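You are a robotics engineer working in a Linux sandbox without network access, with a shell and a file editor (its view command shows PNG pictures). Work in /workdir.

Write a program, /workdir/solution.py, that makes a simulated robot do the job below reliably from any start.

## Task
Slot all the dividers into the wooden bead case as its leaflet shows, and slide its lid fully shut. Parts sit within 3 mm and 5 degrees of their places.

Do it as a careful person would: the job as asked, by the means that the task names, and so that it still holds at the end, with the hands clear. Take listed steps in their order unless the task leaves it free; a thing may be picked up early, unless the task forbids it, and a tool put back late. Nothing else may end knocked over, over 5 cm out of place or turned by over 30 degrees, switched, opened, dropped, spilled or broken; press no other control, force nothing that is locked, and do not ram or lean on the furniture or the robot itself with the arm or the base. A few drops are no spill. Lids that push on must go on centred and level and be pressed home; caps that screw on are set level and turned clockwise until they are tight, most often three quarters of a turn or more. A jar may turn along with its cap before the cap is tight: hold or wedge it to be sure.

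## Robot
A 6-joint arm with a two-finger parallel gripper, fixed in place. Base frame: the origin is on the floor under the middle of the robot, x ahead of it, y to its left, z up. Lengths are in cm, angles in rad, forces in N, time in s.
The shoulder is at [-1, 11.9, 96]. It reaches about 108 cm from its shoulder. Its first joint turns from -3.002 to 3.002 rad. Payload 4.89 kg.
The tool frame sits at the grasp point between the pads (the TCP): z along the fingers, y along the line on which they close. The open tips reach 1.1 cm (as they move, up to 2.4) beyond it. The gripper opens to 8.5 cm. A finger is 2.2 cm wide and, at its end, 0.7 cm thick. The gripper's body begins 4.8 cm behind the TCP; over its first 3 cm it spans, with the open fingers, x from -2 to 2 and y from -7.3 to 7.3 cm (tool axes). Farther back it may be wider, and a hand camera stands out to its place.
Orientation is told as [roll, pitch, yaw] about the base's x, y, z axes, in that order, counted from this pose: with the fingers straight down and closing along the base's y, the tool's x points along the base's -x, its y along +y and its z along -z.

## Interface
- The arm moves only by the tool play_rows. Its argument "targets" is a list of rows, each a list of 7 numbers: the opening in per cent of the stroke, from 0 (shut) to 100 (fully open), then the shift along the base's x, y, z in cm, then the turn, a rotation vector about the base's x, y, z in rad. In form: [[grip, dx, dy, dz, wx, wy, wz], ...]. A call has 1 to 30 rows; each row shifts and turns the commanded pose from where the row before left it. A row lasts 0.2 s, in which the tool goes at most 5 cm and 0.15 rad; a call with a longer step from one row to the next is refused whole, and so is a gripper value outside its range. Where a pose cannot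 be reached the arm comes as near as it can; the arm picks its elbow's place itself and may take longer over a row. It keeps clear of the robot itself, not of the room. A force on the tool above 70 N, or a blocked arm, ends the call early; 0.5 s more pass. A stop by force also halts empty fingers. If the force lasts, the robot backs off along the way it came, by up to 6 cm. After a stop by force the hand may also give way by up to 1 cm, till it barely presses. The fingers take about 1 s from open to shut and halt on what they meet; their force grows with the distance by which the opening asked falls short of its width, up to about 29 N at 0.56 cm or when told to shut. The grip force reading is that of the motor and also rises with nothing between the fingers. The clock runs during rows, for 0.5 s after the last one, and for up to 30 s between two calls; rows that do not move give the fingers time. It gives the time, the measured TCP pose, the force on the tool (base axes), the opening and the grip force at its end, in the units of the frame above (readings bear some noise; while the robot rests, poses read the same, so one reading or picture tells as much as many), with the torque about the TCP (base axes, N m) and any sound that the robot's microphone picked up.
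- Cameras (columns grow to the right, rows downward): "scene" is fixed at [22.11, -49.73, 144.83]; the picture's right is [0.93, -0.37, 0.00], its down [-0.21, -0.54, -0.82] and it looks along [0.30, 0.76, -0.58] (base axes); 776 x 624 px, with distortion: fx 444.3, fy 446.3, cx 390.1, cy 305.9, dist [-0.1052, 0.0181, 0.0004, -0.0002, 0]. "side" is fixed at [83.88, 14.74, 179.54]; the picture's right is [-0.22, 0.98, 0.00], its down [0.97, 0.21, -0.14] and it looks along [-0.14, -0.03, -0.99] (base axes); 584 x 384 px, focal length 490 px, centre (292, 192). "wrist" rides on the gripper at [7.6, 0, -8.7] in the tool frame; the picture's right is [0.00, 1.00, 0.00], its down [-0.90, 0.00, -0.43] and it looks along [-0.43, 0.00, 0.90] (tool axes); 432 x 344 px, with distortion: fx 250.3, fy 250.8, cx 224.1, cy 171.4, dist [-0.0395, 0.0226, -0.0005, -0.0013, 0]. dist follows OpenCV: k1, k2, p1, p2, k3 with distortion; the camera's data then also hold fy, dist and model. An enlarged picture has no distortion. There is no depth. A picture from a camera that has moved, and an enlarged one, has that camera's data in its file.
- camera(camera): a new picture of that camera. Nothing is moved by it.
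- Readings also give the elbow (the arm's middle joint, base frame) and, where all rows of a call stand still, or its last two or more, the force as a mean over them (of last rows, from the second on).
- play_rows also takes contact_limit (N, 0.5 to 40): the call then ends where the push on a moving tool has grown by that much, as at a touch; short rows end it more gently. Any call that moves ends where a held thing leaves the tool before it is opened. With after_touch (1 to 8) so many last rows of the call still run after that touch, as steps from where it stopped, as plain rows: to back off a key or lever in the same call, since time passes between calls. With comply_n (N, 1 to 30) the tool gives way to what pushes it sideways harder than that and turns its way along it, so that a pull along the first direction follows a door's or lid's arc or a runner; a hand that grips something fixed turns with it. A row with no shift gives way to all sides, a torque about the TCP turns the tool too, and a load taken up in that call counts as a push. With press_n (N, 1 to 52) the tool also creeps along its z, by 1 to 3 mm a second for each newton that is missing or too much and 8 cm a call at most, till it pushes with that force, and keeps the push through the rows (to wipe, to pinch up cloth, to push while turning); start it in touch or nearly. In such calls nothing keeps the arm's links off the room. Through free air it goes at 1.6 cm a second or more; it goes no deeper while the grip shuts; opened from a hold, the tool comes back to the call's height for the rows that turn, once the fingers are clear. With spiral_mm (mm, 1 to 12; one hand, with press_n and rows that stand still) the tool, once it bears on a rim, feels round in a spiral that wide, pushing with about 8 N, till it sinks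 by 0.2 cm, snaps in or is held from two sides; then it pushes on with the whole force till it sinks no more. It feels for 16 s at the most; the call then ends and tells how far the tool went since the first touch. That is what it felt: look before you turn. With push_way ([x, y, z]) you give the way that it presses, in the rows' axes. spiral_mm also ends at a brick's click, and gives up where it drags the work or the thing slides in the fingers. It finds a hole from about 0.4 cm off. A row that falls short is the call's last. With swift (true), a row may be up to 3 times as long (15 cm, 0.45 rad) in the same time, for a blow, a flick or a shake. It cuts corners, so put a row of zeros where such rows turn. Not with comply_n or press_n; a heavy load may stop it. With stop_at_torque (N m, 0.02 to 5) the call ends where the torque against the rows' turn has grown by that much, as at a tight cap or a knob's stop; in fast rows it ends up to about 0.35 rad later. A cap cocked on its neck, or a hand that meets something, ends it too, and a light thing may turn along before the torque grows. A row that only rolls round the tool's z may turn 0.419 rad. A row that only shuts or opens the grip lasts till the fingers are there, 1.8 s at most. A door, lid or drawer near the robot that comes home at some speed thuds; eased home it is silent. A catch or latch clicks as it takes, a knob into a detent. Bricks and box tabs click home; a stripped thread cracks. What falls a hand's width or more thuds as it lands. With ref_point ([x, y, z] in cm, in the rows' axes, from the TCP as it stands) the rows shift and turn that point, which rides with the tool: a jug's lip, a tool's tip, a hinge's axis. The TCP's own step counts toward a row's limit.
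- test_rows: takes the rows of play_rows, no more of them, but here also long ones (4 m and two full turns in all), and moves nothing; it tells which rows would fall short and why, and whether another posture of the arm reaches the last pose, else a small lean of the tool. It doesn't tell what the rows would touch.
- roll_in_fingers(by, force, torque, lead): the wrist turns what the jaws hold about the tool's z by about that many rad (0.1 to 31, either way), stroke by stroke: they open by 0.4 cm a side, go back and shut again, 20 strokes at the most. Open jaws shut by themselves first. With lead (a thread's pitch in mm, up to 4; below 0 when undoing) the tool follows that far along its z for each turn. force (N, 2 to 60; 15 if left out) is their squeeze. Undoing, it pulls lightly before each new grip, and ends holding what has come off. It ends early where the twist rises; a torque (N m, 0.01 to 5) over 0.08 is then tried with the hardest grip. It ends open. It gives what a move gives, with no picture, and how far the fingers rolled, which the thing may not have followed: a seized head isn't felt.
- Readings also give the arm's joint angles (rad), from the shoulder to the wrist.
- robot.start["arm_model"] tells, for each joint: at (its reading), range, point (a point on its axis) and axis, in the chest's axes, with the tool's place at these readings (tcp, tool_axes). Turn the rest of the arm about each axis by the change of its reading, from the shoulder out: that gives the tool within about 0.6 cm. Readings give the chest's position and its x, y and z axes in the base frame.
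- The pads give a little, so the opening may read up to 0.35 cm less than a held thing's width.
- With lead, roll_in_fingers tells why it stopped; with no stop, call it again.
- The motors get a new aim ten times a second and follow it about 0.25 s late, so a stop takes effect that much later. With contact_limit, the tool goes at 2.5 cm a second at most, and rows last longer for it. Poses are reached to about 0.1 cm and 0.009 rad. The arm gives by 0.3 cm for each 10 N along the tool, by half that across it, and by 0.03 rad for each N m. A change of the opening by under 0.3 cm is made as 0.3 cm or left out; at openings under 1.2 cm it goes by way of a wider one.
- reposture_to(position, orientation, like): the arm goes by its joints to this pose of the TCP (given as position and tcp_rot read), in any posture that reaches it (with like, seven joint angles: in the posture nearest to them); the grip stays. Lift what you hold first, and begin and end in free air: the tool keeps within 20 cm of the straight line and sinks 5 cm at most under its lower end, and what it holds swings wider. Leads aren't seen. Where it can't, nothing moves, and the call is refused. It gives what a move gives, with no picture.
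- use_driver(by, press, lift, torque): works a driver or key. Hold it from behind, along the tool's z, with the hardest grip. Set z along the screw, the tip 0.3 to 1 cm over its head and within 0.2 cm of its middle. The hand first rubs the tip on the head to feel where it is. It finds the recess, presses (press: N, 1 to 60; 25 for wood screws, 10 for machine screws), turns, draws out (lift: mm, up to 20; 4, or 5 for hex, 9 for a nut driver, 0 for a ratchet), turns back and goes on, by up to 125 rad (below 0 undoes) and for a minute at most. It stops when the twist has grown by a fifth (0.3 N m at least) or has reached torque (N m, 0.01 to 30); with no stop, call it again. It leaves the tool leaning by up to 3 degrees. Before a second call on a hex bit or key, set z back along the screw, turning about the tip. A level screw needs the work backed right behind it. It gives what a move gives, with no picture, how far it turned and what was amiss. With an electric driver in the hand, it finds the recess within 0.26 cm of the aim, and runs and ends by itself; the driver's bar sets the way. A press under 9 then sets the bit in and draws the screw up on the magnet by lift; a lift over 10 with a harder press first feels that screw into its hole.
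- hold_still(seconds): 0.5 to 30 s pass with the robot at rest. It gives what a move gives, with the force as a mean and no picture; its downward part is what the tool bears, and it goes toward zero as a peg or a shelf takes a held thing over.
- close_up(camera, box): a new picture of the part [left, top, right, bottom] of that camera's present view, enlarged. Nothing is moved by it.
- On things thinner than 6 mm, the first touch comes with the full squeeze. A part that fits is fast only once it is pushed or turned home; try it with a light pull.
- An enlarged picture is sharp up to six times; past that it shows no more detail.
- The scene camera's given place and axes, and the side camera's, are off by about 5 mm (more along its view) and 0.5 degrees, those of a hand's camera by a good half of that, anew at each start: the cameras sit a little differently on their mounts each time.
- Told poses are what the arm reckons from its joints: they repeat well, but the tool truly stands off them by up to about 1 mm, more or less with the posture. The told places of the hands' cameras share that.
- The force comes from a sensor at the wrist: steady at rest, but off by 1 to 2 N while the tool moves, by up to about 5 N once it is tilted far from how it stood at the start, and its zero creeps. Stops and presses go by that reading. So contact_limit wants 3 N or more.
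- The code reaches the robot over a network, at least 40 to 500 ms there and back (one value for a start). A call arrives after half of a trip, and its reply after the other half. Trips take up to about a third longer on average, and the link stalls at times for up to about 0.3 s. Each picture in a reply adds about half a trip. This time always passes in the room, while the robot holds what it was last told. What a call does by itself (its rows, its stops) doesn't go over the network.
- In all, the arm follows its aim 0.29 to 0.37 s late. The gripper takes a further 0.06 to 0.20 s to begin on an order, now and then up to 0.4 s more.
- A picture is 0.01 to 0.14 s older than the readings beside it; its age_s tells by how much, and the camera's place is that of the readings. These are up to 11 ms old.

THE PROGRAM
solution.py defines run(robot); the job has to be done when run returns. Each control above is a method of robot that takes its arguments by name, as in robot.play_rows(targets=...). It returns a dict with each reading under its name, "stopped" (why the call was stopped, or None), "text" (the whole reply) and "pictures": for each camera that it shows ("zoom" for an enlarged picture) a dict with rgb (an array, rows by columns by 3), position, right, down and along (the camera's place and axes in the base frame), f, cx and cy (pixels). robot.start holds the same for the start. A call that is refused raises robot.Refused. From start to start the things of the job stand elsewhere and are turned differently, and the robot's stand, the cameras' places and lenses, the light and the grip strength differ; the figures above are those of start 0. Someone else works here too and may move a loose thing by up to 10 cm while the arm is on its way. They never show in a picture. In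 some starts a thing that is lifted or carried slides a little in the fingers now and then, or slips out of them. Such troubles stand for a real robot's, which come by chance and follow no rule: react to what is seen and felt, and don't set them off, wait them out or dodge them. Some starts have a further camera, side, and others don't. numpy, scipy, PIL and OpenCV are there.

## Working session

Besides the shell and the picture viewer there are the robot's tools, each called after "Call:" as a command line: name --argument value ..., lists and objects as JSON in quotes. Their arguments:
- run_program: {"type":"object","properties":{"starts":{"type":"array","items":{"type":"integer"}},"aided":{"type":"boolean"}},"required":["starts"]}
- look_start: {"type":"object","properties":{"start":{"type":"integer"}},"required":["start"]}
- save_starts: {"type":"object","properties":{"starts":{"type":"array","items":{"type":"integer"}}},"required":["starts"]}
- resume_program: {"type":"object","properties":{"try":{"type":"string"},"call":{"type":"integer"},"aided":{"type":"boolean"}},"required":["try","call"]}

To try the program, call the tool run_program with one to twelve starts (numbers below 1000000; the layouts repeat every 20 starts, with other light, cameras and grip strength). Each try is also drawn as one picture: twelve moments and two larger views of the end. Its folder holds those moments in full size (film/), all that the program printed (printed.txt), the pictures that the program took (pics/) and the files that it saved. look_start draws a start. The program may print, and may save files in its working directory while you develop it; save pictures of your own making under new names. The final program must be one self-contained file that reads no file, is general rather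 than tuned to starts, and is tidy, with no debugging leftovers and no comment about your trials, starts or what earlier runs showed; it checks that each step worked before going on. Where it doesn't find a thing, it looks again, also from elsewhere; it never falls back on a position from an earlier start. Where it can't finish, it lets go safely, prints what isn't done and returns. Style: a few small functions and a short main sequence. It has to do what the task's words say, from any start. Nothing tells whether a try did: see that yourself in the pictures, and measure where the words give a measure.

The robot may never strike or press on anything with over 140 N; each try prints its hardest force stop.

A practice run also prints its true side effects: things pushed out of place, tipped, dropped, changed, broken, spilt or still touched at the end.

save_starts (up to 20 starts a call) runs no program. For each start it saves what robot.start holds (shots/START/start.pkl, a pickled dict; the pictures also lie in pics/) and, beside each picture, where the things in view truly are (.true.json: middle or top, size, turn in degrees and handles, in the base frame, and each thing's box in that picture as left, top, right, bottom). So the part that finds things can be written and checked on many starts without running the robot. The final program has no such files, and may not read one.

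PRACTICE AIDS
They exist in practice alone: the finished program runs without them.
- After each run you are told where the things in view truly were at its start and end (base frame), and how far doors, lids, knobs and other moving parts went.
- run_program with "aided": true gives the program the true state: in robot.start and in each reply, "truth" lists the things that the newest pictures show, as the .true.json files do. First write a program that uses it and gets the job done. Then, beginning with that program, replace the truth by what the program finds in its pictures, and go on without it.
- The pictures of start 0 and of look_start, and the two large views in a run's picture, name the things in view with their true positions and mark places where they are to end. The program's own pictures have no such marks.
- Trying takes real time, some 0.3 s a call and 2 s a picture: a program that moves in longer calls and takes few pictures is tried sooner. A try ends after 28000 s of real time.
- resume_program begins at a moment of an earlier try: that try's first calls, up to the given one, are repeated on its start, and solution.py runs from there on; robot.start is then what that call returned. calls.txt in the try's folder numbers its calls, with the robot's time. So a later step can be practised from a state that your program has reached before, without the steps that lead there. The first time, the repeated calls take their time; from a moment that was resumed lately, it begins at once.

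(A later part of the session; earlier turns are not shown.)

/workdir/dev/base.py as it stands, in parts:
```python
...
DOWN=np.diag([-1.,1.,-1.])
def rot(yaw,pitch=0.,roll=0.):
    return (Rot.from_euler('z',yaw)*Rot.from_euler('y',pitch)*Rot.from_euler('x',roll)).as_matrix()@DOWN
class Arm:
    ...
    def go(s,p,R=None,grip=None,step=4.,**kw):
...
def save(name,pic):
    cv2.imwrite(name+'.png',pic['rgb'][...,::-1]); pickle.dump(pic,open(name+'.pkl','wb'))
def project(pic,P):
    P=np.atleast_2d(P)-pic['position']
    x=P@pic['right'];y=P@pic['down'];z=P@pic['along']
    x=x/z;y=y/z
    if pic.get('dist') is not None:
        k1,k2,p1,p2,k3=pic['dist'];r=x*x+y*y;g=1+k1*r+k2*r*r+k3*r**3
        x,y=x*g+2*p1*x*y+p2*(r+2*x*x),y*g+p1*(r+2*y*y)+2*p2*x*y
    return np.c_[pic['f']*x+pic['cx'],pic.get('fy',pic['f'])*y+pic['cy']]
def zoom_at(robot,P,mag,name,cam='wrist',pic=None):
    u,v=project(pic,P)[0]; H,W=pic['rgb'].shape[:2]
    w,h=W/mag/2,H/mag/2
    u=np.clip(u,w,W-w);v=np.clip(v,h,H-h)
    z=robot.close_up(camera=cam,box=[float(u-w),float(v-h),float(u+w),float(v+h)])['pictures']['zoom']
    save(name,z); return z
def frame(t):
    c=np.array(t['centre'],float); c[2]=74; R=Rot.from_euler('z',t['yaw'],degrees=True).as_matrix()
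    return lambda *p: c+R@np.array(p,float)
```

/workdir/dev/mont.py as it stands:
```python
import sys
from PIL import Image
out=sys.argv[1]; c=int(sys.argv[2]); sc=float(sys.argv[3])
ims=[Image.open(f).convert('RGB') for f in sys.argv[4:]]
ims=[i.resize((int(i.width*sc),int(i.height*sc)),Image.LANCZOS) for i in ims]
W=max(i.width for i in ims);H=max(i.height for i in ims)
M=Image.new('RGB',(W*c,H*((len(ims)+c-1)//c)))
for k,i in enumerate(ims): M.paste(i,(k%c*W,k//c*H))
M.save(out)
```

View /workdir/pics/a.png

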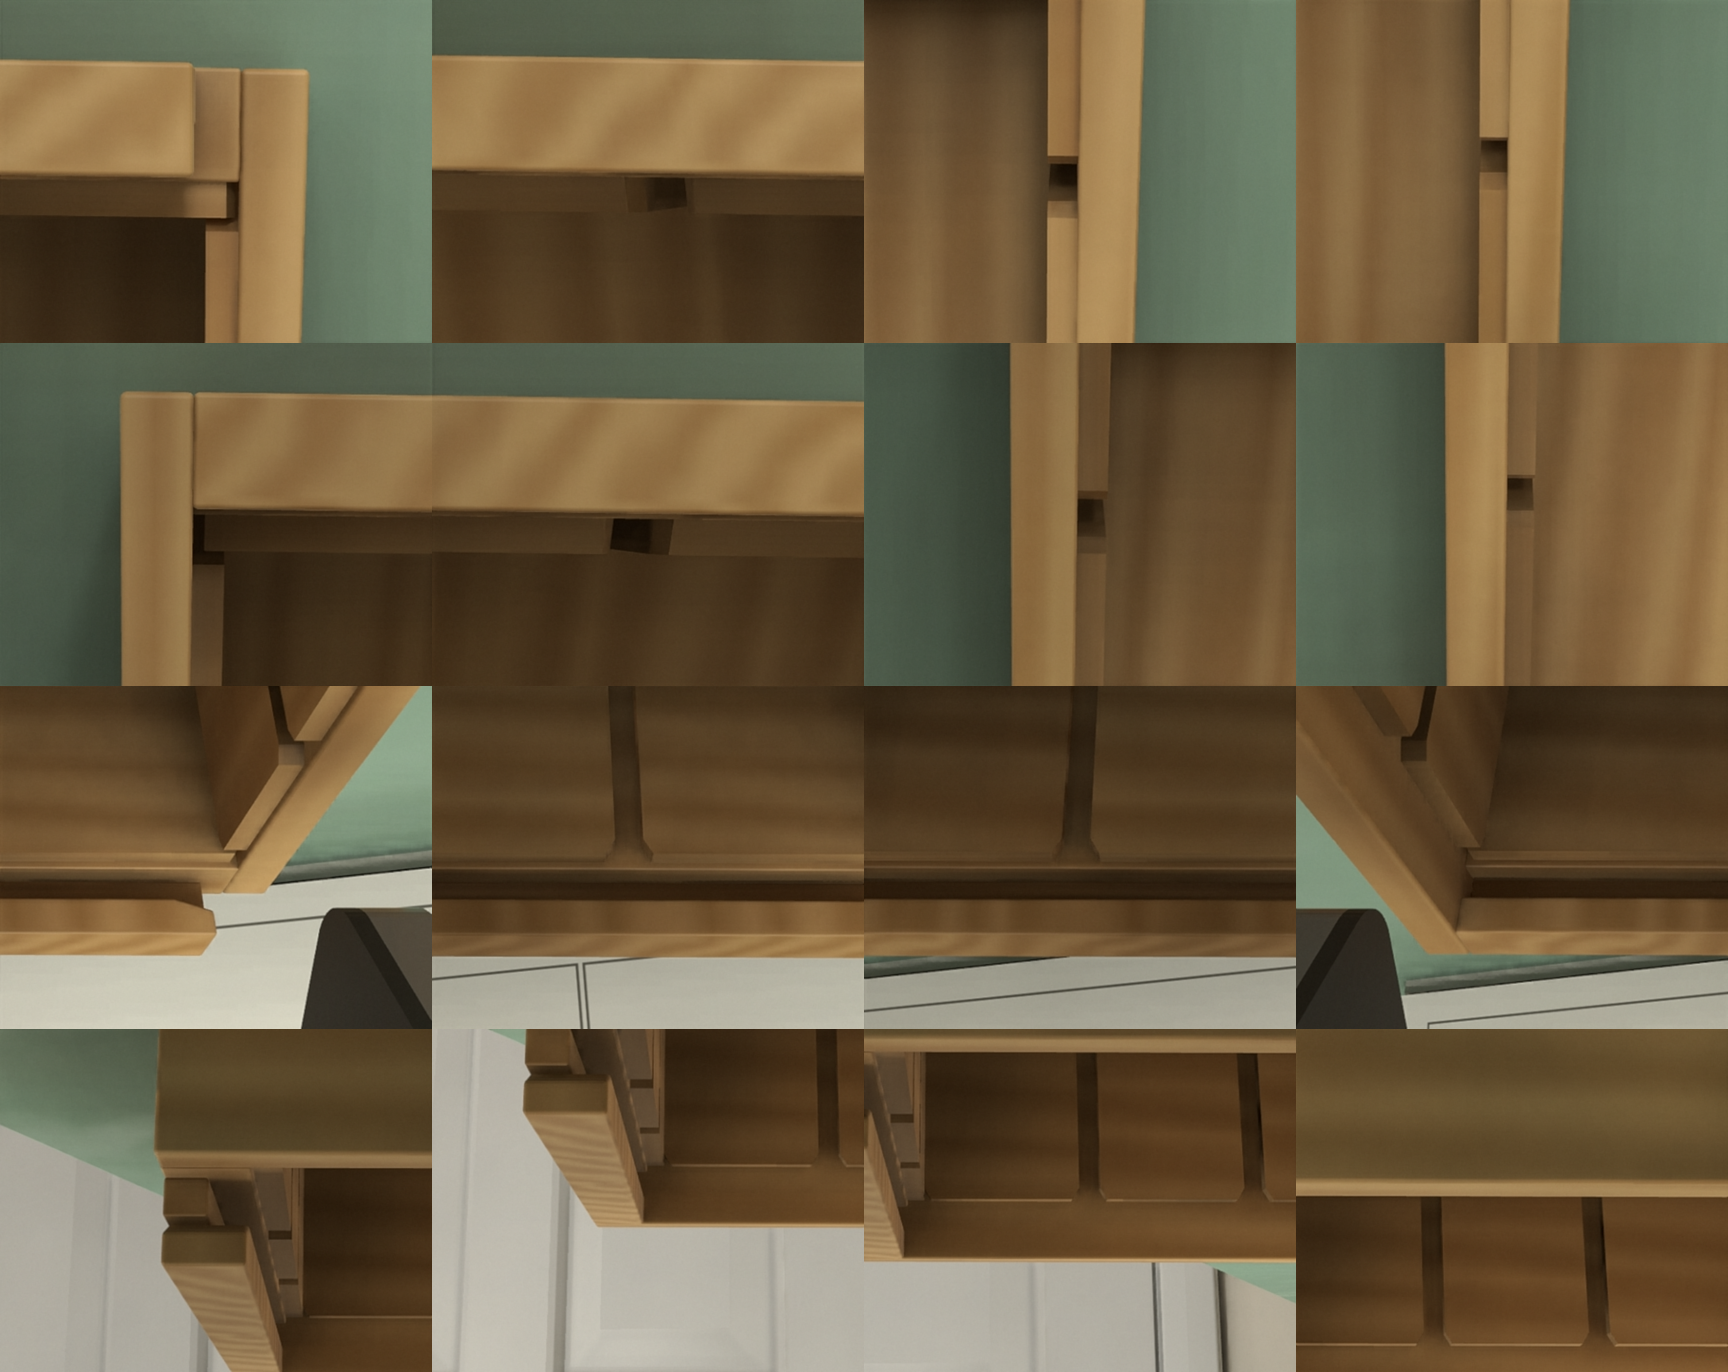

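View /workdir/pics/b.png

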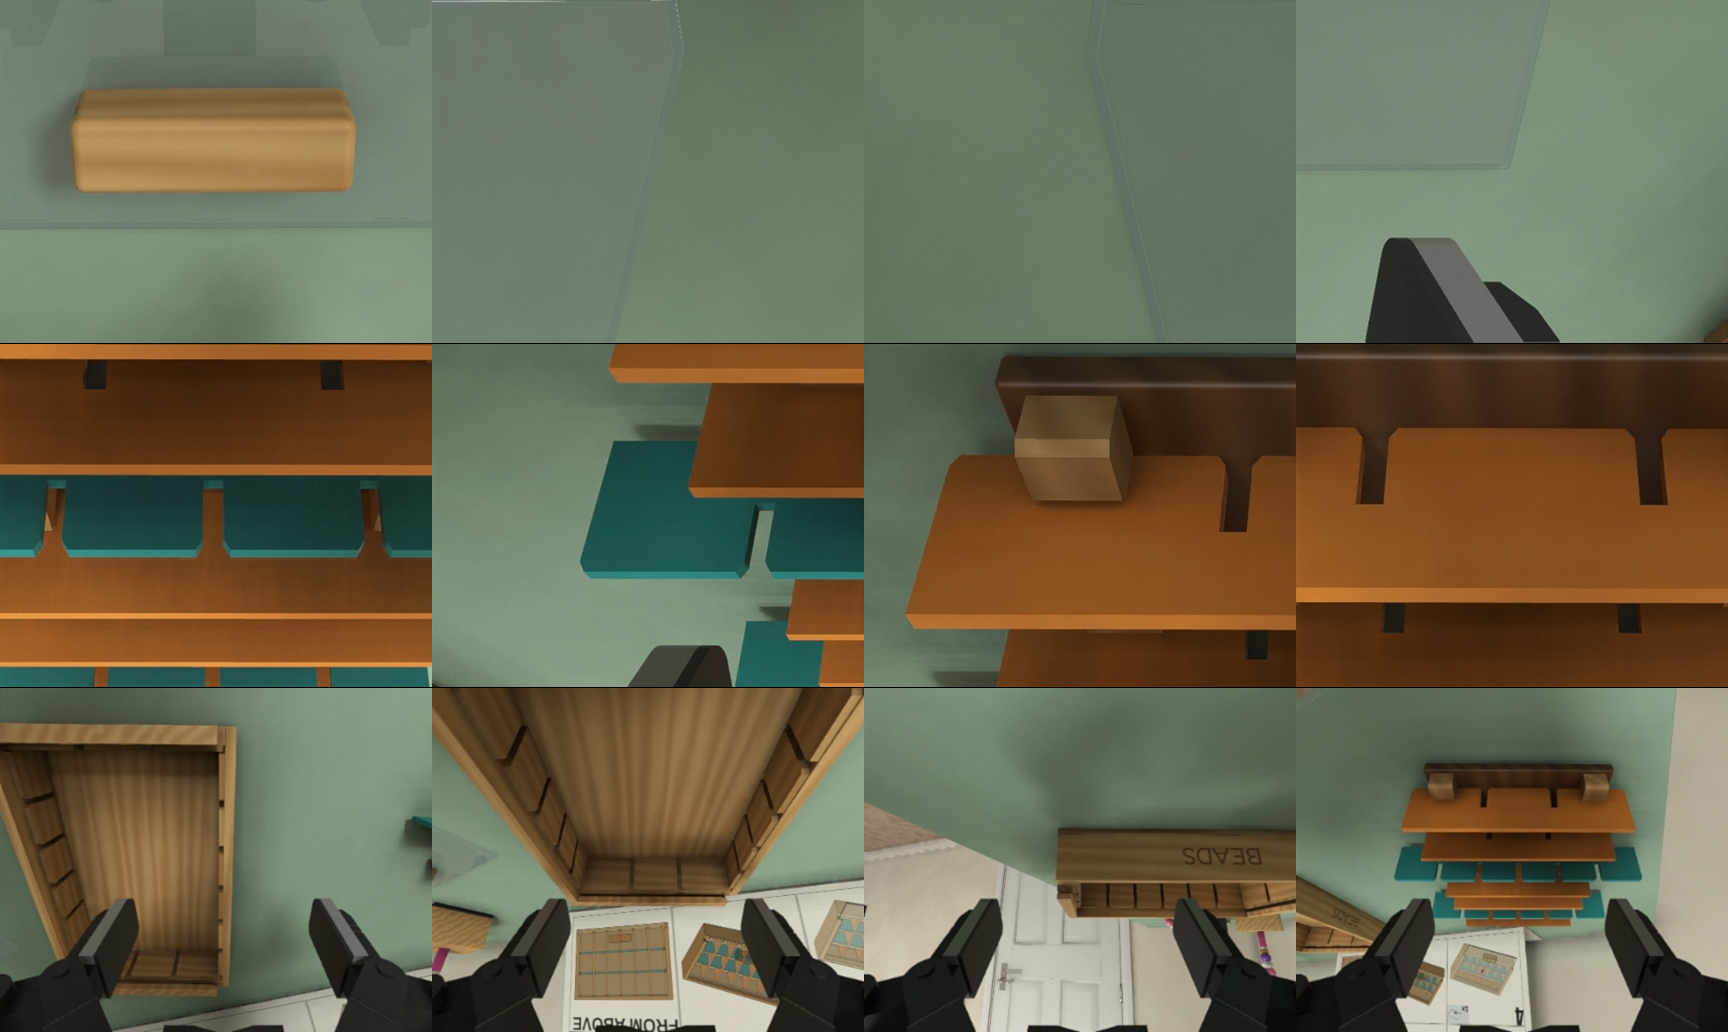

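```bash
cd /workdir; cat > dev/meas.py <<'EOF'
import sys; sys.path.insert(0,'dev')
from base import *
from scipy.optimize import least_squares
D='runs/003_start6/'
P={}
def pic(n):
    if n not in P: P[n]=pickle.load(open(D+n+'.pkl','rb'))
    return P[n]
def corr(p,c):
    A=np.c_[p['right'],p['down'],p['along']]
    B=A@Rot.from_rotvec(c[3:]).as_matrix()
    q=dict(p); q['position']=p['position']+A@c[:3]; q['right'],q['down'],q['along']=B.T
    return q
# picks in montage coords
tile={}
names=[f'top1_{i}' for i in range(4)]+[f'top2_{i}' for i in range(4)]+[f'end_{i}' for i in range(4)]+[f'front_{i}' for i in range(4)]
for k,n in enumerate(names): tile[n]=(k%4*432,k//4*343)
par=dict(zf=3.4,yr=-5.6,xi=9.0,yi=6.0,zl=3.2,xl=8.75,yl=5.75,sy=2.0,sx=3.0,hw=0.18,ch=0.12,zg=3.8,xg=9.5,zc=3.9,yc=-5.1)
obs=[
('top1_0',308,69,'9.9,-6.6,zf'),('top1_0',193,62,'9.9,yr,4.2'),('top1_0',192,174,'xi,yr,4.2'),('top1_0',241,69,'9.9,-yi,zf'),('top1_0',239,182,'xi,-yi,zf'),
('top2_0',121,392,'9.9,6.6,4.2'),('top2_0',194,393,'9.9,yi,4.2'),('top2_0',193,510,'xi,yi,4.2'),
('top1_1',625,177,'xi,-sy+hw+ch,zl'),('top1_1',694,213,'xl,-sy-hw-ch,zl'),('top1_1',626,211,'xl,-sy+hw+ch,zl'),
('top2_1',607,553,'xl,sy+hw+ch,zl'),('top2_1',669,555,'xl,sy-hw-ch,zl'),
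('top1_2',1048,156,'2*sx+hw+ch,-yl,zl'),('top1_2',1047,217,'2*sx-hw-ch,-yl,zl'),
('top1_3',1480,138,'sx+hw+ch,-yl,zl'),('top1_3',1480,190,'sx-hw-ch,-yl,zl'),
('top2_2',1107,491,'2*sx+hw+ch,yl,zl'),('top2_2',1106,553,'2*sx-hw-ch,yl,zl'),
('top2_3',1533,475,'sx+hw+ch,yl,zl'),('top2_3',1533,528,'sx-hw-ch,yl,zl'),
('end_0',266,893,'-9.9,-6.6,zf'),('end_0',202,954,'-9.9,yr,4.2'),('end_0',216,934,'-xi,yr,4.2'),('end_0',176,900,'-xi,yc,zg'),('end_0',213,911,'-xi,yr,zc'),
('end_1',605,858,'-xl,-sy+hw+ch,zl'),('end_1',653,858,'-xl,-sy-hw-ch,zl'),('end_1',614,841,'-xl,-sy+hw,zl-ch'),('end_1',643,841,'-xl,-sy-hw,zl-ch'),
('end_2',1054,858,'-xl,sy+hw+ch,zl'),('end_2',1101,858,'-xl,sy-hw-ch,zl'),('end_2',1064,841,'-xl,sy+hw,zl-ch'),('end_2',1093,841,'-xl,sy-hw,zl-ch'),
('end_3',1426,952,'-9.9,6.6,4.2'),('end_3',1458,930,'-xi,yi,4.2'),('end_3',1462,898,'-xi,yi,zg'),
('front_0',156,1152,'9.9,-6.6,zf'),('front_0',162,1261,'9.9,yr,4.2'),('front_0',246,1262,'xi,yr,4.2'),('front_0',246,1231,'xi,yr,zc'),('front_0',209,1179,'xg,yr,zf'),('front_0',164,1179,'9.9,yr,zf'),
('front_1',598,1226,'9.9,6.6,4.2'),('front_1',643,1221,'xi,yi,4.2'),('front_1',812,1164,'2*sx+hw+ch,yl,zl'),('front_1',845,1165,'2*sx-hw-ch,yl,zl'),
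('front_2',1073,1199,'2*sx+hw+ch,yl,zl'),('front_2',1106,1199,'2*sx-hw-ch,yl,zl'),('front_2',1238,1200,'sx+hw+ch,yl,zl'),('front_2',1270,1200,'sx-hw-ch,yl,zl'),
]
keys=list(par)
def res(x):
    c=x[:6];px,py,pz,yaw=x[6:10];d=dict(zip(keys,x[10:]))
    R=Rot.from_euler('z',yaw).as_matrix();r=[]
    for n,u,v,e in obs:
        W=np.array([px,py,pz])+R@np.array(eval(e,{},d))
        r+=list(project(corr(pic(n),c),W)[0]-[u-tile[n][0],v-tile[n][1]])
    return np.array(r)
if __name__=='__main__':
    x0=np.r_[np.zeros(6),78.1,-10.2,74,np.radians(160),list(par.values())]
    s=least_squares(res,x0,loss='soft_l1')
    x=s.x; print(x[:6].round(4),x[6:9].round(3),np.degrees(x[9])); print({k:round(v,3) for k,v in zip(keys,x[10:].tolist())})
    print(res(x).reshape(-1,2).round(0).astype(int).tolist())
    np.save('dev/x6.npy',x)
EOF
python3 dev/meas.py
```

```text
[-0.0139 -0.0278 -0.0764 -0.0041  0.0015 -0.0009] [ 78.119 -10.267  73.862] 159.56584766760386
{'zf': 3.342, 'yr': -5.582, 'xi': 9.048, 'yi': 5.981, 'zl': 3.249, 'xl': 8.709, 'yl': 5.694, 'sy': 1.878, 'sx': 2.904, 'hw': 0.166, 'ch': 0.138, 'zg': 3.757, 'xg': 9.446, 'zc': 3.894, 'yc': -5.11}
[[4, 1], [0, 1], [0, 3], [0, -1], [0, -6], [-2, 1], [1, 1], [0, 0], [-3, -7], [-1, -1], [1, 0], [-4, 1], [0, 0], [0, 0], [1, 0], [0, 0], [0, 0], [0, 0], [0, 0], [2, 0], [0, 0], [-1, 2], [-2, 0], [0, -2], [0, 0], [0, -1], [1, -4], [-1, -4], [2, 3], [-2, 3], [0, -5], [0, -5], [1, 2], [-2, 2], [1, 0], [-2, 0], [0, 0], [-3, 2], [-1, 1], [0, 0], [1, 1], [0, -1], [0, -1], [-1, -1], [0, 1], [0, 1], [2, 0], [-1, 0], [1, 0], [0, 0], [2, 0]]
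```

```bash
cd /workdir; cat >> dev/base.py <<'EOF'
def pose(r): return np.array(r['position'],float),Rot.from_euler('xyz',r['tcp_rot']).as_matrix()@DOWN
def rows(robot,rs,tag='',**kw):
    r=robot.play_rows(targets=[[float(v) for v in x] for x in rs],**kw)
    print(tag,r['t'],r['position'],r['tcp_rot'],'F',r['ft_force'],'T',r['wrist_torque'],'gap',r['finger_gap'],r['grasp_force'],r['stopped'],[k for k in r if k not in robot.start])
    return r
def settle(a,n=3):
    for i in range(n):
        p,R=pose(a.last); d=a.p-p; w=Rot.from_matrix(a.R@R.T).as_rotvec()
        a.last=rows(a.r,[[a.grip,*d,*w]],'  settle %s %s'%(d.round(2),w.round(3)))
EOF
cat dev/base.py > solution.py; cat >> solution.py <<'EOF'
def run(robot):
    a=Arm(robot)
    T={t['name']:t for t in robot.start['truth']}
    C=frame(dict(centre=[78.119,-10.267,0],yaw=159.57)); y=np.radians(159.57)
    def shots(tag,pts,mag):
        pic=robot.camera(camera='wrist')['pictures']['wrist']; save(tag,pic)
        for i,P in enumerate(pts): zoom_at(robot,P,mag,f'{tag}_{i}',pic=pic)
    a.go([70,5,90],rot(0),grip=0)
    a.go([70,5,78]); settle(a)
    shots('shut',[a.p+[0,0,-1.5]],4)
    r=rows(robot,[[0,0,0,-0.1,0,0,0]]*30,'touch',contact_limit=3); print(r['text'])
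    rows(robot,[[0,0,0,0,0,0,0]]*3,'still')
    r=rows(robot,[[0,0,0,1,0,0,0]]*3,'up'); a.p,a.R=pose(r)
    d=[t for t in robot.start['truth'] if 'divider' in t['name']]
    D=frame(d[0]); yd=np.radians(d[0]['yaw'])
    a.go([70,5,90],grip=17)
    a.go(D(-1.45,0,12),rot(yd+np.pi)); 
    a.go(D(-1.45,0,6.5)); settle(a)
    shots('pre',[D(7.5,0,3.4)],3)
    a.go(D(-1.45,0,4.3),step=1); settle(a,2)
    a.grip=0; r=rows(robot,[[0,0,0,0,0,0,0]],'shut')
    shots('grip',[D(7.5,0,3.4)],3)
    a.go(D(-1.45,0,8),step=1)
    a.go(D(-1.45,0,14))
    a.go([70,5,88],rot(y-np.pi))
    P=a.p+a.R@np.array([7.5,0,0.9])
    shots('held',[P],3)
    z=zoom_at(robot,a.p,5,'held_scene',cam='scene',pic=robot.start['pictures']['scene'])
    print(robot.camera(camera='wrist')['truth'])
    a.go(C(1.45,1.9,12)); a.go(C(1.45,1.9,8.4)); settle(a)
    P=a.p+a.R@np.array([7.5,0,0.9])
    shots('over',[P],4)
    for i in range(10):
        r=rows(robot,[[0,0,0,-0.1,0,0,0]]*5,'down',contact_limit=4)
        if r['stopped']: break
    shots('in',[P-[0,0,4]],4)
    print(robot.camera(camera='wrist')['truth'])
EOF
```

```text
(no output)
```

Call:
run_program --starts '[6]' --aided true

```text
start 6: the program ran to its end; ended at 57 s after 47 calls; force stops 0; side effects: bc long1 is still touched; picture: runs/004_start6/film.png
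truly, at the start (base frame, cm): wooden bead case middle [78.1, -10.2, 76.1], turned 160.0 degrees; long divider middle [76.2, 21.5, 76.0], turned -114.0 degrees; long divider middle [84.4, 17.8, 76.0], turned -114.0 degrees; short divider middle [70.8, 24.0, 76.0], turned -114.0 degrees; short divider middle [73.5, 22.7, 76.0], turned -114.0 degrees; short divider middle [79.0, 20.2, 76.0], turned -114.0 degrees; short divider middle [81.7, 19.0, 76.0], turned -114.0 degrees; short divider middle [87.2, 16.5, 76.0], turned -114.0 degrees; sliding lid middle [77.6, -36.5, 74.9], turned 102.0 degrees
truly, at the end (base frame, cm): wooden bead case middle [78.1, -10.2, 76.1], turned 160.0 degrees; long divider middle [74.7, -11.1, 78.0], turned 160.0 degrees; long divider middle [84.4, 17.8, 76.0], turned -114.0 degrees; short divider middle [70.7, 24.0, 76.0], turned -114.0 degrees; short divider middle [73.5, 22.7, 76.0], turned -114.0 degrees; short divider middle [78.9, 20.3, 76.0], turned -114.0 degrees; short divider middle [81.7, 19.0, 76.0], turned -114.0 degrees; short divider middle [87.1, 16.6, 76.0], turned -114.0 degrees; sliding lid middle [77.6, -36.5, 74.9], turned 102.0 degrees; case leaflet middle [102.0, -8.6, 88.9], turned -93.0 degrees; divider rack middle [78.9, 20.3, 74.8], turned -114.0 degrees; sample stand middle [92.1, -45.5, 82.3], turned -70.0 degrees; pink melon bead middle [75.1, -56.0, 75.8], turned -90.0 degrees; gold spacer bead middle [80.3, -56.0, 75.4], turned -90.0 degrees
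2.3] T [0.16, 0.22, -0.02] gap 0.29 21.8 None ["joints allow a turn about the tool's z of"]
down 54.8 [76.09, -11.58, 80.1] [0.002, 0.002, -0.356] F [0.9, 0.4, 4.8] T [0.05, 0.31, 0.01] gap 0.32 22.0 None ["joints allow a turn about the tool's z of"]
down 56.2 [76.1, -11.59, 80.11] [0.002, 0.002, -0.356] F [1.5, 0.1, 1.7] T [-0.02, 0.15, 0.02] gap 0.32 21.8 stopped in row 4: the force on the tool changed by as much as was asked; the commanded pose now lies on the row's line, as far along as the tool got ["joints allow a turn about the tool's z of", 'stopped in row 4']
[{'name': 'wooden bead case', 'centre': [78.1, -10.2, 76.1], 'size': [19.8, 13.2, 4.2], 'yaw': 160.0, 'tilt': 0, 'foot_top_z': [74.0, 78.2]}, {'name': 'long divider', 'centre': [74.7, -11.1, 78.0], 'size': [17.9, 0.3, 2.8], 'yaw': 160.0, 'tilt': 15, 'foot_top_z': [74.4, 81.6]}, {'name': 'long divider', 'centre': [84.4, 17.8, 76.0], 'size': [17.9, 0.3, 2.8], 'yaw': -114.0, 'tilt': 0, 'foot_top_z': [74.6, 77.4]}, {'name': 'short divider', 'centre': [70.7, 24.0, 76.0], 'size': [11.9, 0.3, 2.8], 'yaw': -114.0, 'tilt': 0, 'foot_top_z': [74.6, 77.4]}, {'name': 'short divider', 'centre': [73.5, 22.7, 76.0], 'size': [11.9, 0.3, 2.8], 'yaw': -114.0, 'tilt': 0, 'foot_top_z': [74.6, 77.4]}, {'name': 'short divider', 'centre': [78.9, 20.3, 76.0], 'size': [11.9, 0.3, 2.8], 'yaw': -114.0, 'tilt': 0, 'foot_top_z': [74.6, 77.4]}, {'name': 'short divider', 'centre': [81.7, 19.0, 76.0], 'size': [11.9, 0.3, 2.8], 'yaw': -114.0, 'tilt': 0, 'foot_top_z': [74.6, 77.4]}, {'name': 'short divider', 'centre': [87.1, 16.6, 76.0], 'size': [11.9, 0.3, 2.8], 'yaw': -114.0, 'tilt': 0, 'foot_top_z': [74.6, 77.4]}, {'name': 'sliding lid', 'centre': [77.6, -36.5, 74.9], 'size': [18.8, 12.6, 1.9], 'yaw': 102.0, 'tilt': 0, 'foot_top_z': [74.0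, 75.9]}, {'name': 'case leaflet', 'centre': [102.0, -8.6, 88.9], 'size': [42.0, 10.5, 29.8], 'yaw': -93.0, 'tilt': 0, 'foot_top_z': [74.0, 103.8]}, {'name': 'divider rack', 'centre': [78.9, 20.3, 74.8], 'size': [10.0, 20.8, 1.6], 'yaw': -114.0, 'tilt': 0, 'foot_top_z': [74.0, 75.6]}, {'name': 'sample stand', 'centre': [92.1, -45.5, 82.3], 'size': [7.0, 7.0, 16.7], 'yaw': -70.0, 'tilt': 0, 'foot_top_z': [74.0, 90.7]}, {'name': 'pink melon bead', 'centre': [75.1, -56.0, 75.8], 'size': [2.2, 2.2, 1.7], 'yaw': -90.0, 'tilt': 0, 'foot_top_z': [75.0, 76.7]}, {'name': 'gold spacer bead', 'centre': [80.3, -56.0, 75.4], 'size': [1.4, 1.4, 0.8], 'yaw': -90.0, 'tilt': 0, 'foot_top_z': [75.0, 75.8]}]
```

```bash
cd /workdir/runs/004_start6; grep -v '^\[{' printed.txt | sed 's/\["joints allow[^]]*\]//' | cut -c1-220;  python3 ../../dev/mont.py ../../pics/a.png 4 1 shut.png shut_0.png pre.png pre_0.png grip_0.png held.png held_0.png  over.png over_0.png in.png in_0.png held_scene.png
```

```text
go [70.  5. 90.] -> [70.11, 5.01, 90.08] [0.0, 0.003, -0.002] [0.8, -1.2, -0.4] 0.0 None []
go [70.  5. 78.] -> [70.05, 4.93, 78.05] [0.002, 0.003, -0.002] [1.2, 0.2, 0.4] 0.0 None []
  settle [-0.05  0.07 -0.05] [-0.002 -0.003  0.002] 6.3 [70.0, 5.06, 78.03] [0.0, 0.002, -0.002] F [0.6, 0.2, 0.5] T [-0.03, 0.07, 0.01] gap 0.0 21.0 None 
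  settle [ 0.   -0.06 -0.03] [-0.    -0.002  0.002] 7.3 [70.05, 4.97, 77.95] [-0.007, -0.003, 0.007] F [1.1, 0.1, 0.6] T [-0.03, 0.15, 0.02] gap 0.0 21.0 None 
  settle [-0.05  0.03  0.05] [ 0.007  0.003 -0.007] 8.4 [69.97, 4.95, 78.08] [0.005, -0.007, -0.002] F [0.3, 0.1, 0.2] T [-0.02, 0.05, 0.0] gap 0.0 21.0 None 
touch 13.7 [69.96, 5.01, 76.38] [0.005, -0.005, -0.002] F [0.9, 0.0, 0.8] T [0.01, 0.11, 0.01] gap 0.0 21.1 stopped in row 20: the force on the tool changed by as much as was asked; the commanded pose now lies on the row
t: 13.7
position: [69.96, 5.01, 76.38]
tcp_rot: [0.005, -0.005, -0.002]
ft_force: [0.9, 0.0, 0.8]
wrist_torque: [0.01, 0.11, 0.01]
finger_gap: 0.0
grasp_force: 21.1
joint angles: [-0.134, 0.663, 0.0, 1.738, 2.407, 1.566, -0.133]
elbow: [31.99, -2.82, 129.5]
joints allow a turn about the tool's z of: [3.142, -2.793]
chest position: [0.01, -0.01, 96.0]
chest axes: [[1.0, 0.0, 0.0], [0.0, 1.0, 0.0], [0.0, 0.0, 1.0]]
stopped in row 20: the force on the tool changed by as much as was asked; the commanded pose now lies on the row's line, as far along as the tool got
still 15.2 [69.96, 5.01, 76.39] [0.005, -0.007, -0.001] F [0.7, 0.1, 0.3] T [0.0, 0.11, 0.01] gap 0.0 21.2 None ['mean force', "joints allow a turn about the tool's z of"]
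up 16.8 [69.96, 5.02, 79.38] [0.005, -0.007, -0.001] F [0.8, 0.2, -0.4] T [-0.04, 0.12, -0.01] gap 0.0 21.2 None 
go [70.  5. 90.] -> [69.98, 5.0, 90.01] [0.005, -0.007, -0.001] [0.9, -0.3, -0.6] 1.48 None []
go [76.79 22.82 86.  ] -> [76.73, 22.76, 86.03] [0.002, 0.009, 1.145] [0.3, -0.3, 0.4] 1.48 None []
go [76.79 22.82 80.5 ] -> [76.74, 22.78, 80.51] [0.002, 0.007, 1.154] [1.4, -0.7, -0.1] 1.48 None []
  settle [ 0.05  0.04 -0.01] [ 0.006 -0.005 -0.002] 23.3 [76.83, 22.83, 80.5] [-0.003, 0.0, 1.145] F [0.7, -0.2, 0.3] T [0.01, 0.09, 0.02] gap 1.48 0.0 None 
  settle [-0.04 -0.01  0.  ] [0.001 0.003 0.007] 24.4 [76.76, 22.77, 80.52] [0.004, -0.005, 1.152] F [0.8, -0.8, 0.2] T [0.1, 0.12, 0.0] gap 1.48 0.0 None 
  settle [ 0.03  0.05 -0.02] [-0.006 -0.002 -0.   ] 25.4 [76.82, 22.86, 80.51] [-0.004, 0.0, 1.154] F [0.4, -0.5, 0.0] T [0.06, 0.06, 0.0] gap 1.48 0.2 None 
go [76.79 22.82 78.3 ] -> [76.84, 22.87, 78.28] [-0.004, 0.0, 1.154] [0.3, -0.1, 0.6] 1.48 None []
  settle [-0.05 -0.05  0.02] [ 0.002  0.004 -0.002] 28.6 [76.75, 22.81, 78.3] [-0.004, 0.0, 1.152] F [0.2, 0.0, 0.4] T [0.0, 0.02, 0.02] gap 1.48 0.0 None 
  settle [0.04 0.01 0.  ] [ 0.002  0.004 -0.   ] 29.6 [76.79, 22.82, 78.33] [0.009, 0.002, 1.152] F [0.8, 0.3, 0.0] T [-0.05, 0.09, 0.01] gap 1.48 0.1 None 
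shut 31.1 [76.79, 22.82, 78.33] [0.009, 0.002, 1.152] F [0.6, 0.5, -0.3] T [-0.08, 0.06, 0.0] gap 0.29 21.9 None ['mean force', "joints allow a turn about the tool's z of"]
go [76.79 22.82 82.  ] -> [76.77, 22.82, 82.07] [0.009, 0.002, 1.154] [0.8, -0.1, -0.1] 0.29 None []
go [76.79 22.82 88.  ] -> [76.74, 22.83, 88.06] [0.009, 0.002, 1.154] [0.7, 0.3, -0.1] 0.29 None []
go [70.  5. 88.] -> [69.96, 4.99, 88.07] [0.007, 0.003, -0.358] [1.2, 0.6, -0.7] 0.29 None []
go [ 76.1  -11.54  86.  ] -> [76.04, -11.51, 86.08] [0.009, 0.005, -0.356] [0.2, 0.0, 0.3] 0.29 None []
go [ 76.1  -11.54  82.4 ] -> [76.05, -11.51, 82.48] [0.007, 0.004, -0.356] [0.2, -0.6, 0.8] 0.29 None []
  settle [ 0.05 -0.03 -0.08] [-0.008 -0.001 -0.001] 42.8 [76.09, -11.59, 82.39] [0.002, -0.004, -0.356] F [0.2, 0.0, 0.7] T [-0.01, 0.03, 0.0] gap 0.29 22.0 None 
  settle [0.01 0.05 0.01] [-0.     0.004 -0.001] 43.9 [76.13, -11.46, 82.38] [-0.005, 0.002, -0.356] F [0.7, -0.3, 0.0] T [0.04, 0.1, 0.01] gap 0.29 22.2 None 
  settle [-0.03 -0.08  0.02] [ 0.004 -0.004 -0.001] 44.9 [76.04, -11.59, 82.41] [0.002, -0.003, -0.356] F [0.7, -0.6, -0.6] T [0.09, 0.09, 0.0] gap 0.29 22.2 None 
down 47.3 [76.06, -11.57, 82.06] [0.002, 0.002, -0.356] F [1.7, 0.1, 3.0] T [0.02, 0.29, 0.0] gap 0.29 21.7 None 
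down 49.2 [76.12, -11.61, 81.59] [0.002, 0.002, -0.356] F [1.7, -0.9, 2.8] T [0.16, 0.32, 0.0] gap 0.29 22.2 None 
down 51.1 [76.15, -11.62, 81.0] [0.004, 0.001, -0.358] F [2.9, -0.8, 2.1] T [0.06, 0.35, 0.02] gap 0.29 21.9 None 
down 52.9 [76.08, -11.62, 80.49] [0.004, 0.001, -0.358] F [1.5, -0.6, 2.3] T [0.16, 0.22, -0.02] gap 0.29 21.8 None 
down 54.8 [76.09, -11.58, 80.1] [0.002, 0.002, -0.356] F [0.9, 0.4, 4.8] T [0.05, 0.31, 0.01] gap 0.32 22.0 None 
down 56.2 [76.1, -11.59, 80.11] [0.002, 0.002, -0.356] F [1.5, 0.1, 1.7] T [-0.02, 0.15, 0.02] gap 0.32 21.8 stopped in row 4: the force on the tool changed by as much as was asked; the commanded pose now lies on the row
```

View /workdir/pics/a.png

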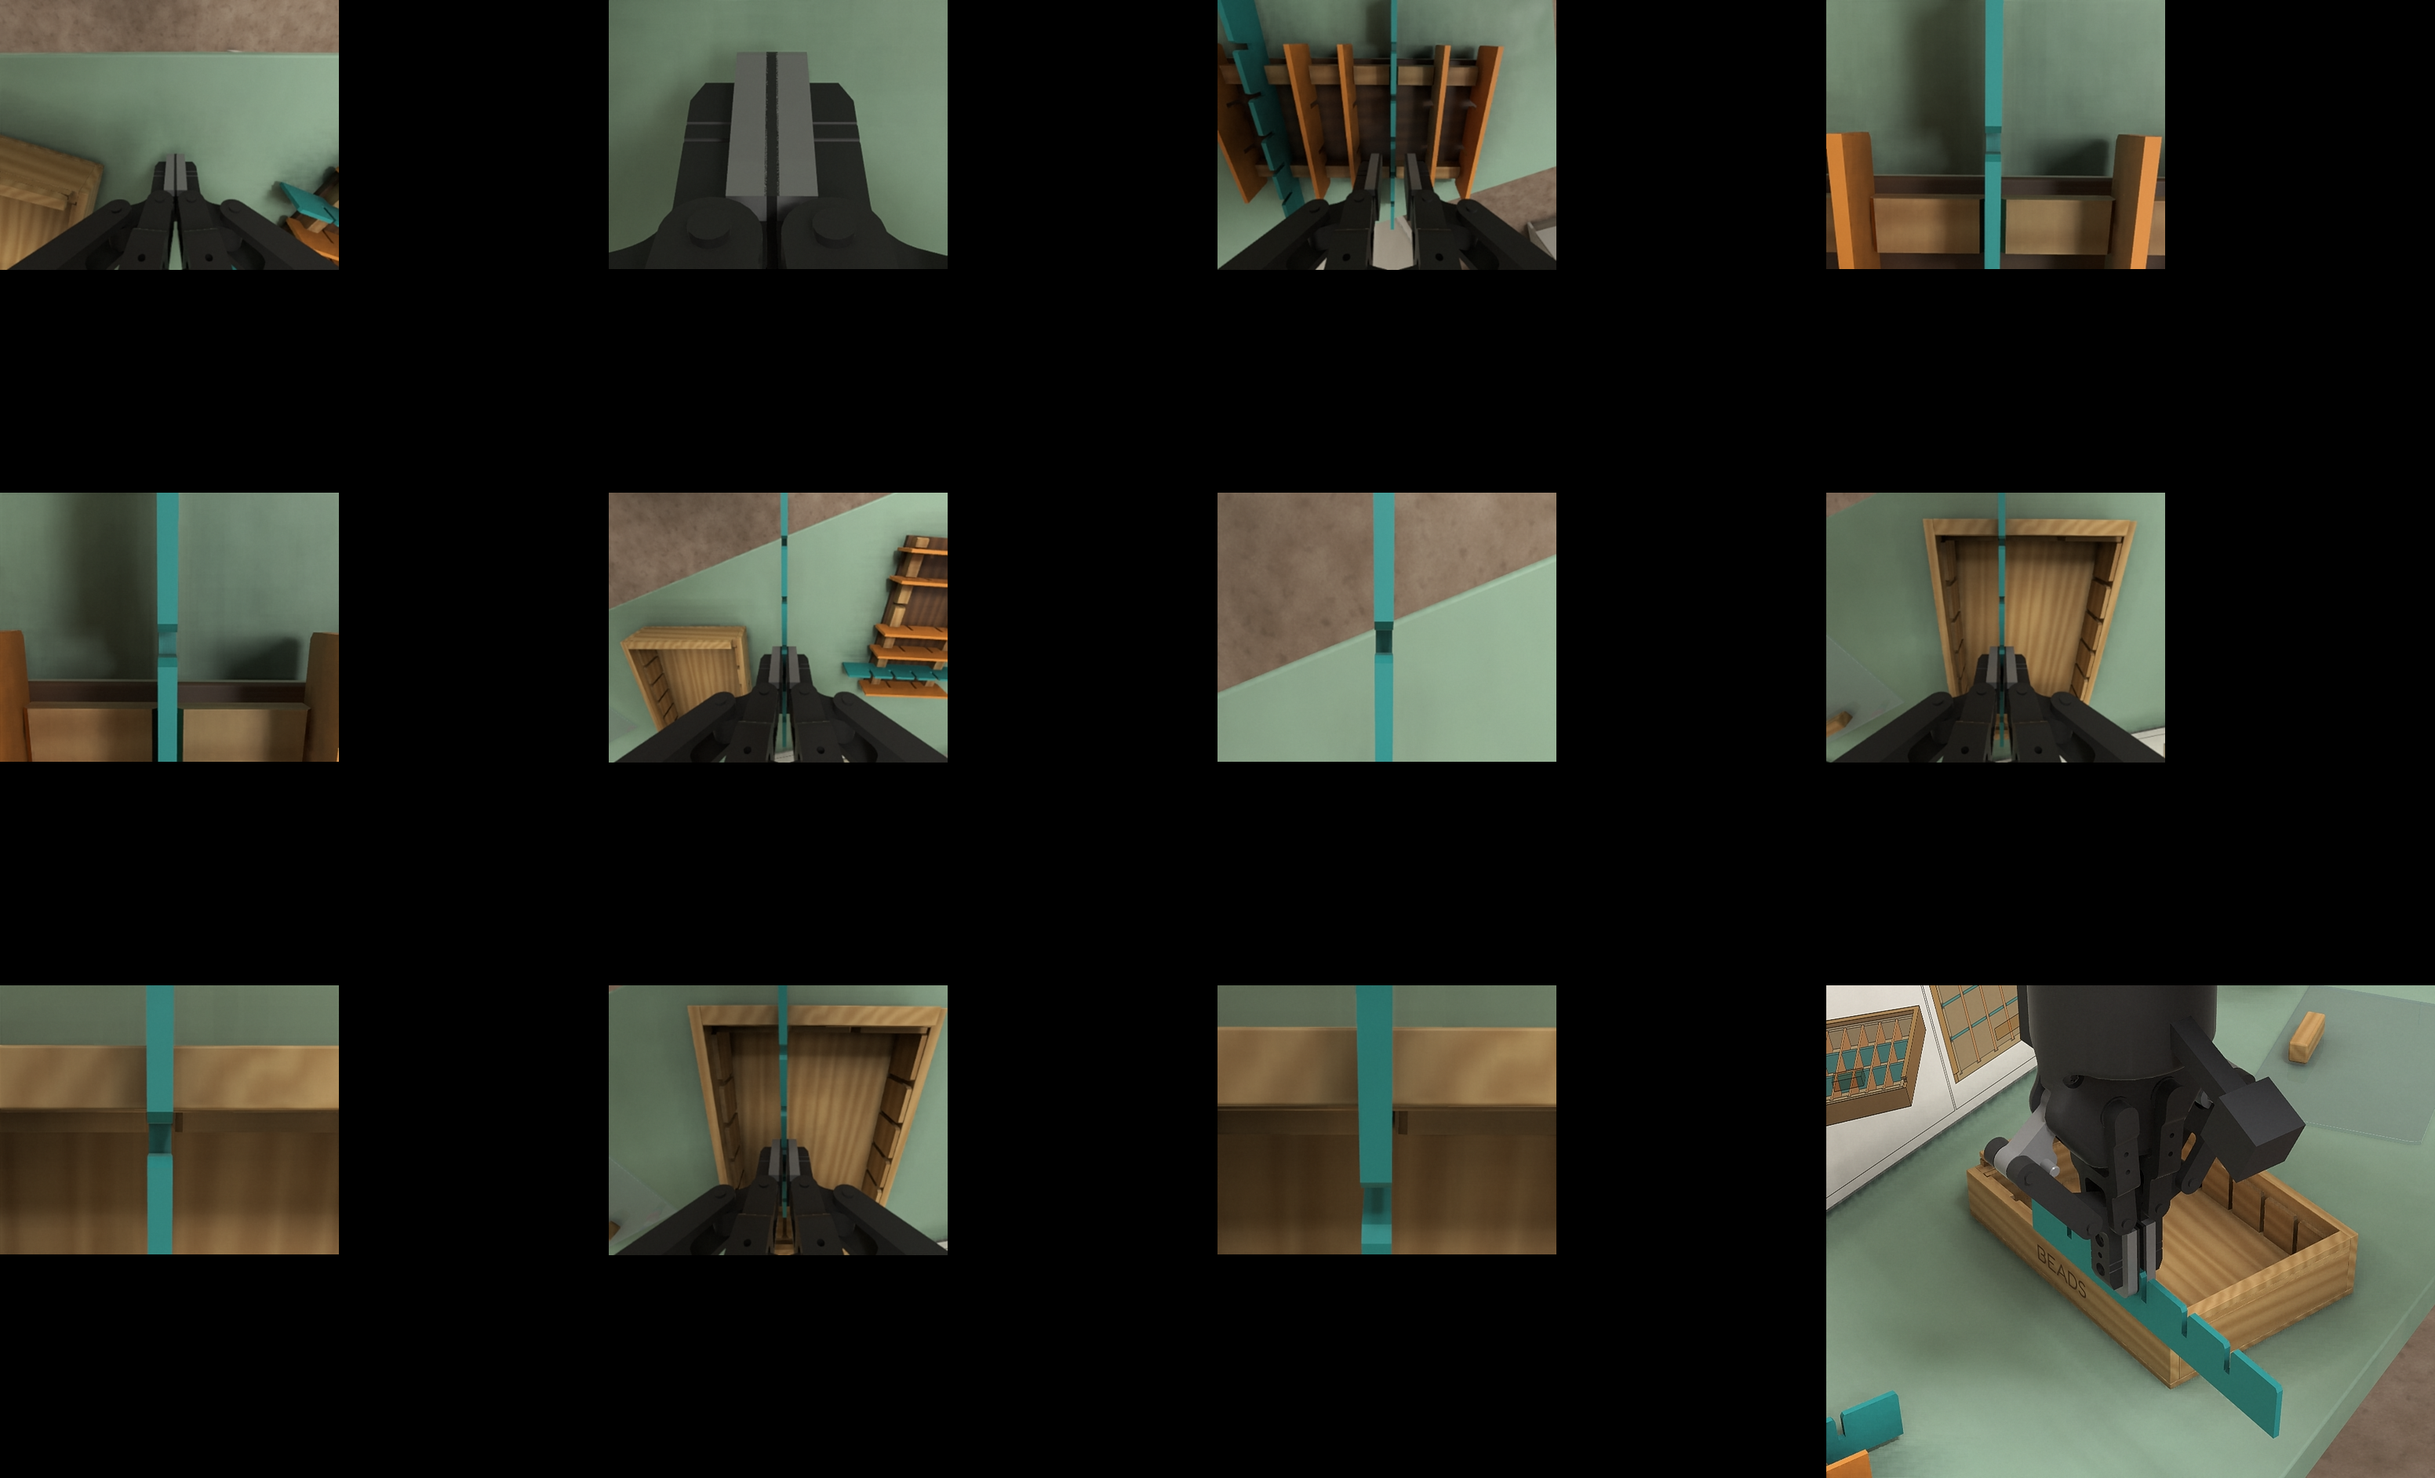

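```bash
cd /workdir; cat dev/base.py > solution.py; cat >> solution.py <<'EOF'
def run(robot):
    a=Arm(robot)
    a.go([70,5,85],rot(0),grip=15)
    cmd=np.zeros(6)
    def st(rs,tag):
        r=robot.play_rows(targets=[[15]+[float(v) for v in d] for d in rs]); cmd[:]+=np.sum(rs,0)
        e=np.r_[np.array(r['position'])-[70,5,85],r['tcp_rot']]
        print(tag,'cmd',(cmd*[100,100,100,1000,1000,1000]).round().astype(int),'err',((e-cmd)*[100,100,100,1000,1000,1000]).round().astype(int),np.round(np.array(r['joint angles'])*1000).astype(int)[[0,1,3,4,5,6]])
    I=np.eye(6)
    for ax,s,n in [(0,.03,6),(5,.002,6),(3,.002,6)]:
        for sg in (1,-1):
            for i in range(n): st([I[ax]*s*sg],'step%d'%ax)
    for i in range(3): st([I[0]*0],'zero')
    for i in range(3):
        st([I[2]*1],'up'); st([-I[2]*1],'down')
    for i in range(3):
        st([I[2]*1],'up'); st([-I[2]*.05]*20,'slowdown')
    for i in range(3):
        st([I[2]*.5,-I[2]*.5],'updown')
    for i in range(3):
        st([I[5]*.05,-I[5]*.05],'yawyaw')
EOF
```

```text
(no output)
```

Call:
run_program --starts '[1]'

```text
start 1: the program ran to its end; ended at 72 s after 58 calls; force stops 0; side effects: none; picture: runs/005_start1/film.png
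truly, at the start (base frame, cm): wooden bead case middle [71.6, 14.8, 76.1], turned -157.0 degrees; long divider middle [70.9, 39.8, 76.0], turned -80.0 degrees; long divider middle [79.7, 41.4, 76.0], turned -80.0 degrees; short divider middle [65.0, 38.7, 76.0], turned -80.0 degrees; short divider middle [67.9, 39.2, 76.0], turned -80.0 degrees; short divider middle [73.8, 40.3, 76.0], turned -80.0 degrees; short divider middle [76.8, 40.8, 76.0], turned -80.0 degrees; short divider middle [82.7, 41.9, 76.0], turned -80.0 degrees; sliding lid middle [71.7, -8.5, 74.9], turned -78.0 degrees
truly, at the end (base frame, cm): wooden bead case middle [71.6, 14.8, 76.1], turned -157.0 degrees; long divider middle [70.9, 39.8, 76.0], turned -80.0 degrees; long divider middle [79.7, 41.4, 76.0], turned -80.0 degrees; short divider middle [65.0, 38.7, 76.0], turned -80.0 degrees; short divider middle [67.9, 39.2, 76.0], turned -80.0 degrees; short divider middle [73.8, 40.3, 76.0], turned -80.0 degrees; short divider middle [76.8, 40.8, 76.0], turned -80.0 degrees; short divider middle [82.7, 41.9, 76.0], turned -80.0 degrees; sliding lid middle [71.7, -8.5, 74.9], turned -78.0 degrees; case leaflet middle [95.3, 12.7, 88.9], turned -94.0 degrees; sample stand middle [87.1, -25.5, 82.3], turned -70.0 degrees; divider rack middle [73.8, 40.3, 74.8], turned -80.0 degrees; pink melon bead middle [70.1, -36.0, 75.8], turned -90.0 degrees; gold spacer bead middle [75.3, -36.0, 75.4], turned -90.0 degrees; pin board middle [77.9, -36.0, 74.7], turned -90.0 degrees; purple round bead middle [80.5, -36.0, 75.7], turned -90.0 degrees
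86 2213 1569 -134]
step3 cmd [0 0 0 8 0 0] err [ 0 -7 -6 -6  1  2] [-134  529 1686 2213 1569 -134]
step3 cmd [ 0  0  0 10  0  0] err [ 0 -9 -6  0 -2  2] [-138  527 1689 2217 1560 -138]
step3 cmd [ 0  0  0 12  0  0] err [-1 -8 -6 -2 -2  2] [-138  527 1689 2217 1560 -138]
step3 cmd [ 0  0  0 10  0  0] err [-1 -8 -6  0 -2  2] [-138  527 1689 2217 1560 -138]
step3 cmd [0 0 0 8 0 0] err [-1 -8 -6  2 -2  2] [-138  527 1689 2217 1560 -138]
step3 cmd [0 0 0 6 0 0] err [-1 -7 -6 -4  2  2] [-134  529 1686 2213 1569 -134]
step3 cmd [0 0 0 4 0 0] err [ 0 -7 -6 -2  2  2] [-134  529 1686 2213 1569 -134]
step3 cmd [0 0 0 2 0 0] err [ 0 -8 -6  0  2  2] [-134  529 1686 2213 1569 -134]
step3 cmd [0 0 0 0 0 0] err [ 0 -7 -6  2  2  2] [-134  529 1686 2213 1569 -134]
zero cmd [0 0 0 0 0 0] err [ 0 -7 -6  2  2  2] [-134  529 1686 2213 1569 -134]
zero cmd [0 0 0 0 0 0] err [ 0 -7 -6  2  2  2] [-134  529 1686 2213 1569 -134]
zero cmd [0 0 0 0 0 0] err [ 0 -8 -6  2  2  2] [-134  529 1686 2213 1569 -134]
up cmd [  0   0 100   0   0   0] err [-2 -6 -1  2  2  2] [-134  515 1677 2190 1569 -134]
down cmd [0 0 0 0 0 0] err [ 0 -7 -6  2  2  2] [-134  529 1686 2211 1569 -134]
up cmd [  0   0 100   0   0   0] err [-2 -5 -3  2  2  2] [-134  515 1677 2190 1569 -134]
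down cmd [0 0 0 0 0 0] err [-2 -7 -7  2  2  2] [-134  529 1686 2213 1569 -134]
up cmd [  0   0 100   0   0   0] err [-2 -6 -5  2  2  2] [-134  515 1677 2190 1569 -134]
down cmd [0 0 0 0 0 0] err [-2 -9 -2  2  2  2] [-134  529 1686 2211 1569 -134]
up cmd [  0   0 100   0   0   0] err [-3 -9 -1  2  2  2] [-134  513 1677 2190 1569 -134]
slowdown cmd [0 0 0 0 0 0] err [-4 -8 -9  2  2  2] [-134  529 1686 2213 1569 -134]
up cmd [  0   0 100   0   0   0] err [-5 -9 -1  2  2  2] [-134  513 1679 2190 1569 -134]
slowdown cmd [0 0 0 0 0 0] err [-4 -6  1  2  2  2] [-134  527 1686 2211 1569 -134]
up cmd [  0   0 100   0   0   0] err [-7 -7 -6  2  2  2] [-134  513 1679 2192 1569 -134]
slowdown cmd [0 0 0 0 0 0] err [ 4 -2 -4  2  2  2] [-133  531 1684 2211 1569 -134]
updown cmd [0 0 0 0 0 0] err [ 3 -3 -5  2  2  2] [-133  531 1684 2211 1569 -134]
updown cmd [0 0 0 0 0 0] err [ 3 -2 -3  2  2  2] [-133  529 1684 2211 1569 -134]
updown cmd [0 0 0 0 0 0] err [ 2 -2 -1  2  2  2] [-133  529 1684 2211 1569 -134]
yawyaw cmd [0 0 0 0 0 0] err [ 2 -2 -1  2  2  3] [-133  529 1684 2211 1569 -136]
yawyaw cmd [0 0 0 0 0 0] err [ 2 -3 -1  2  2 -2] [-133  529 1684 2211 1569 -131]
yawyaw cmd [0 0 0 0 0 0] err [ 2 -3 -1  1  2  3] [-134  529 1684 2211 1569 -138]
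```

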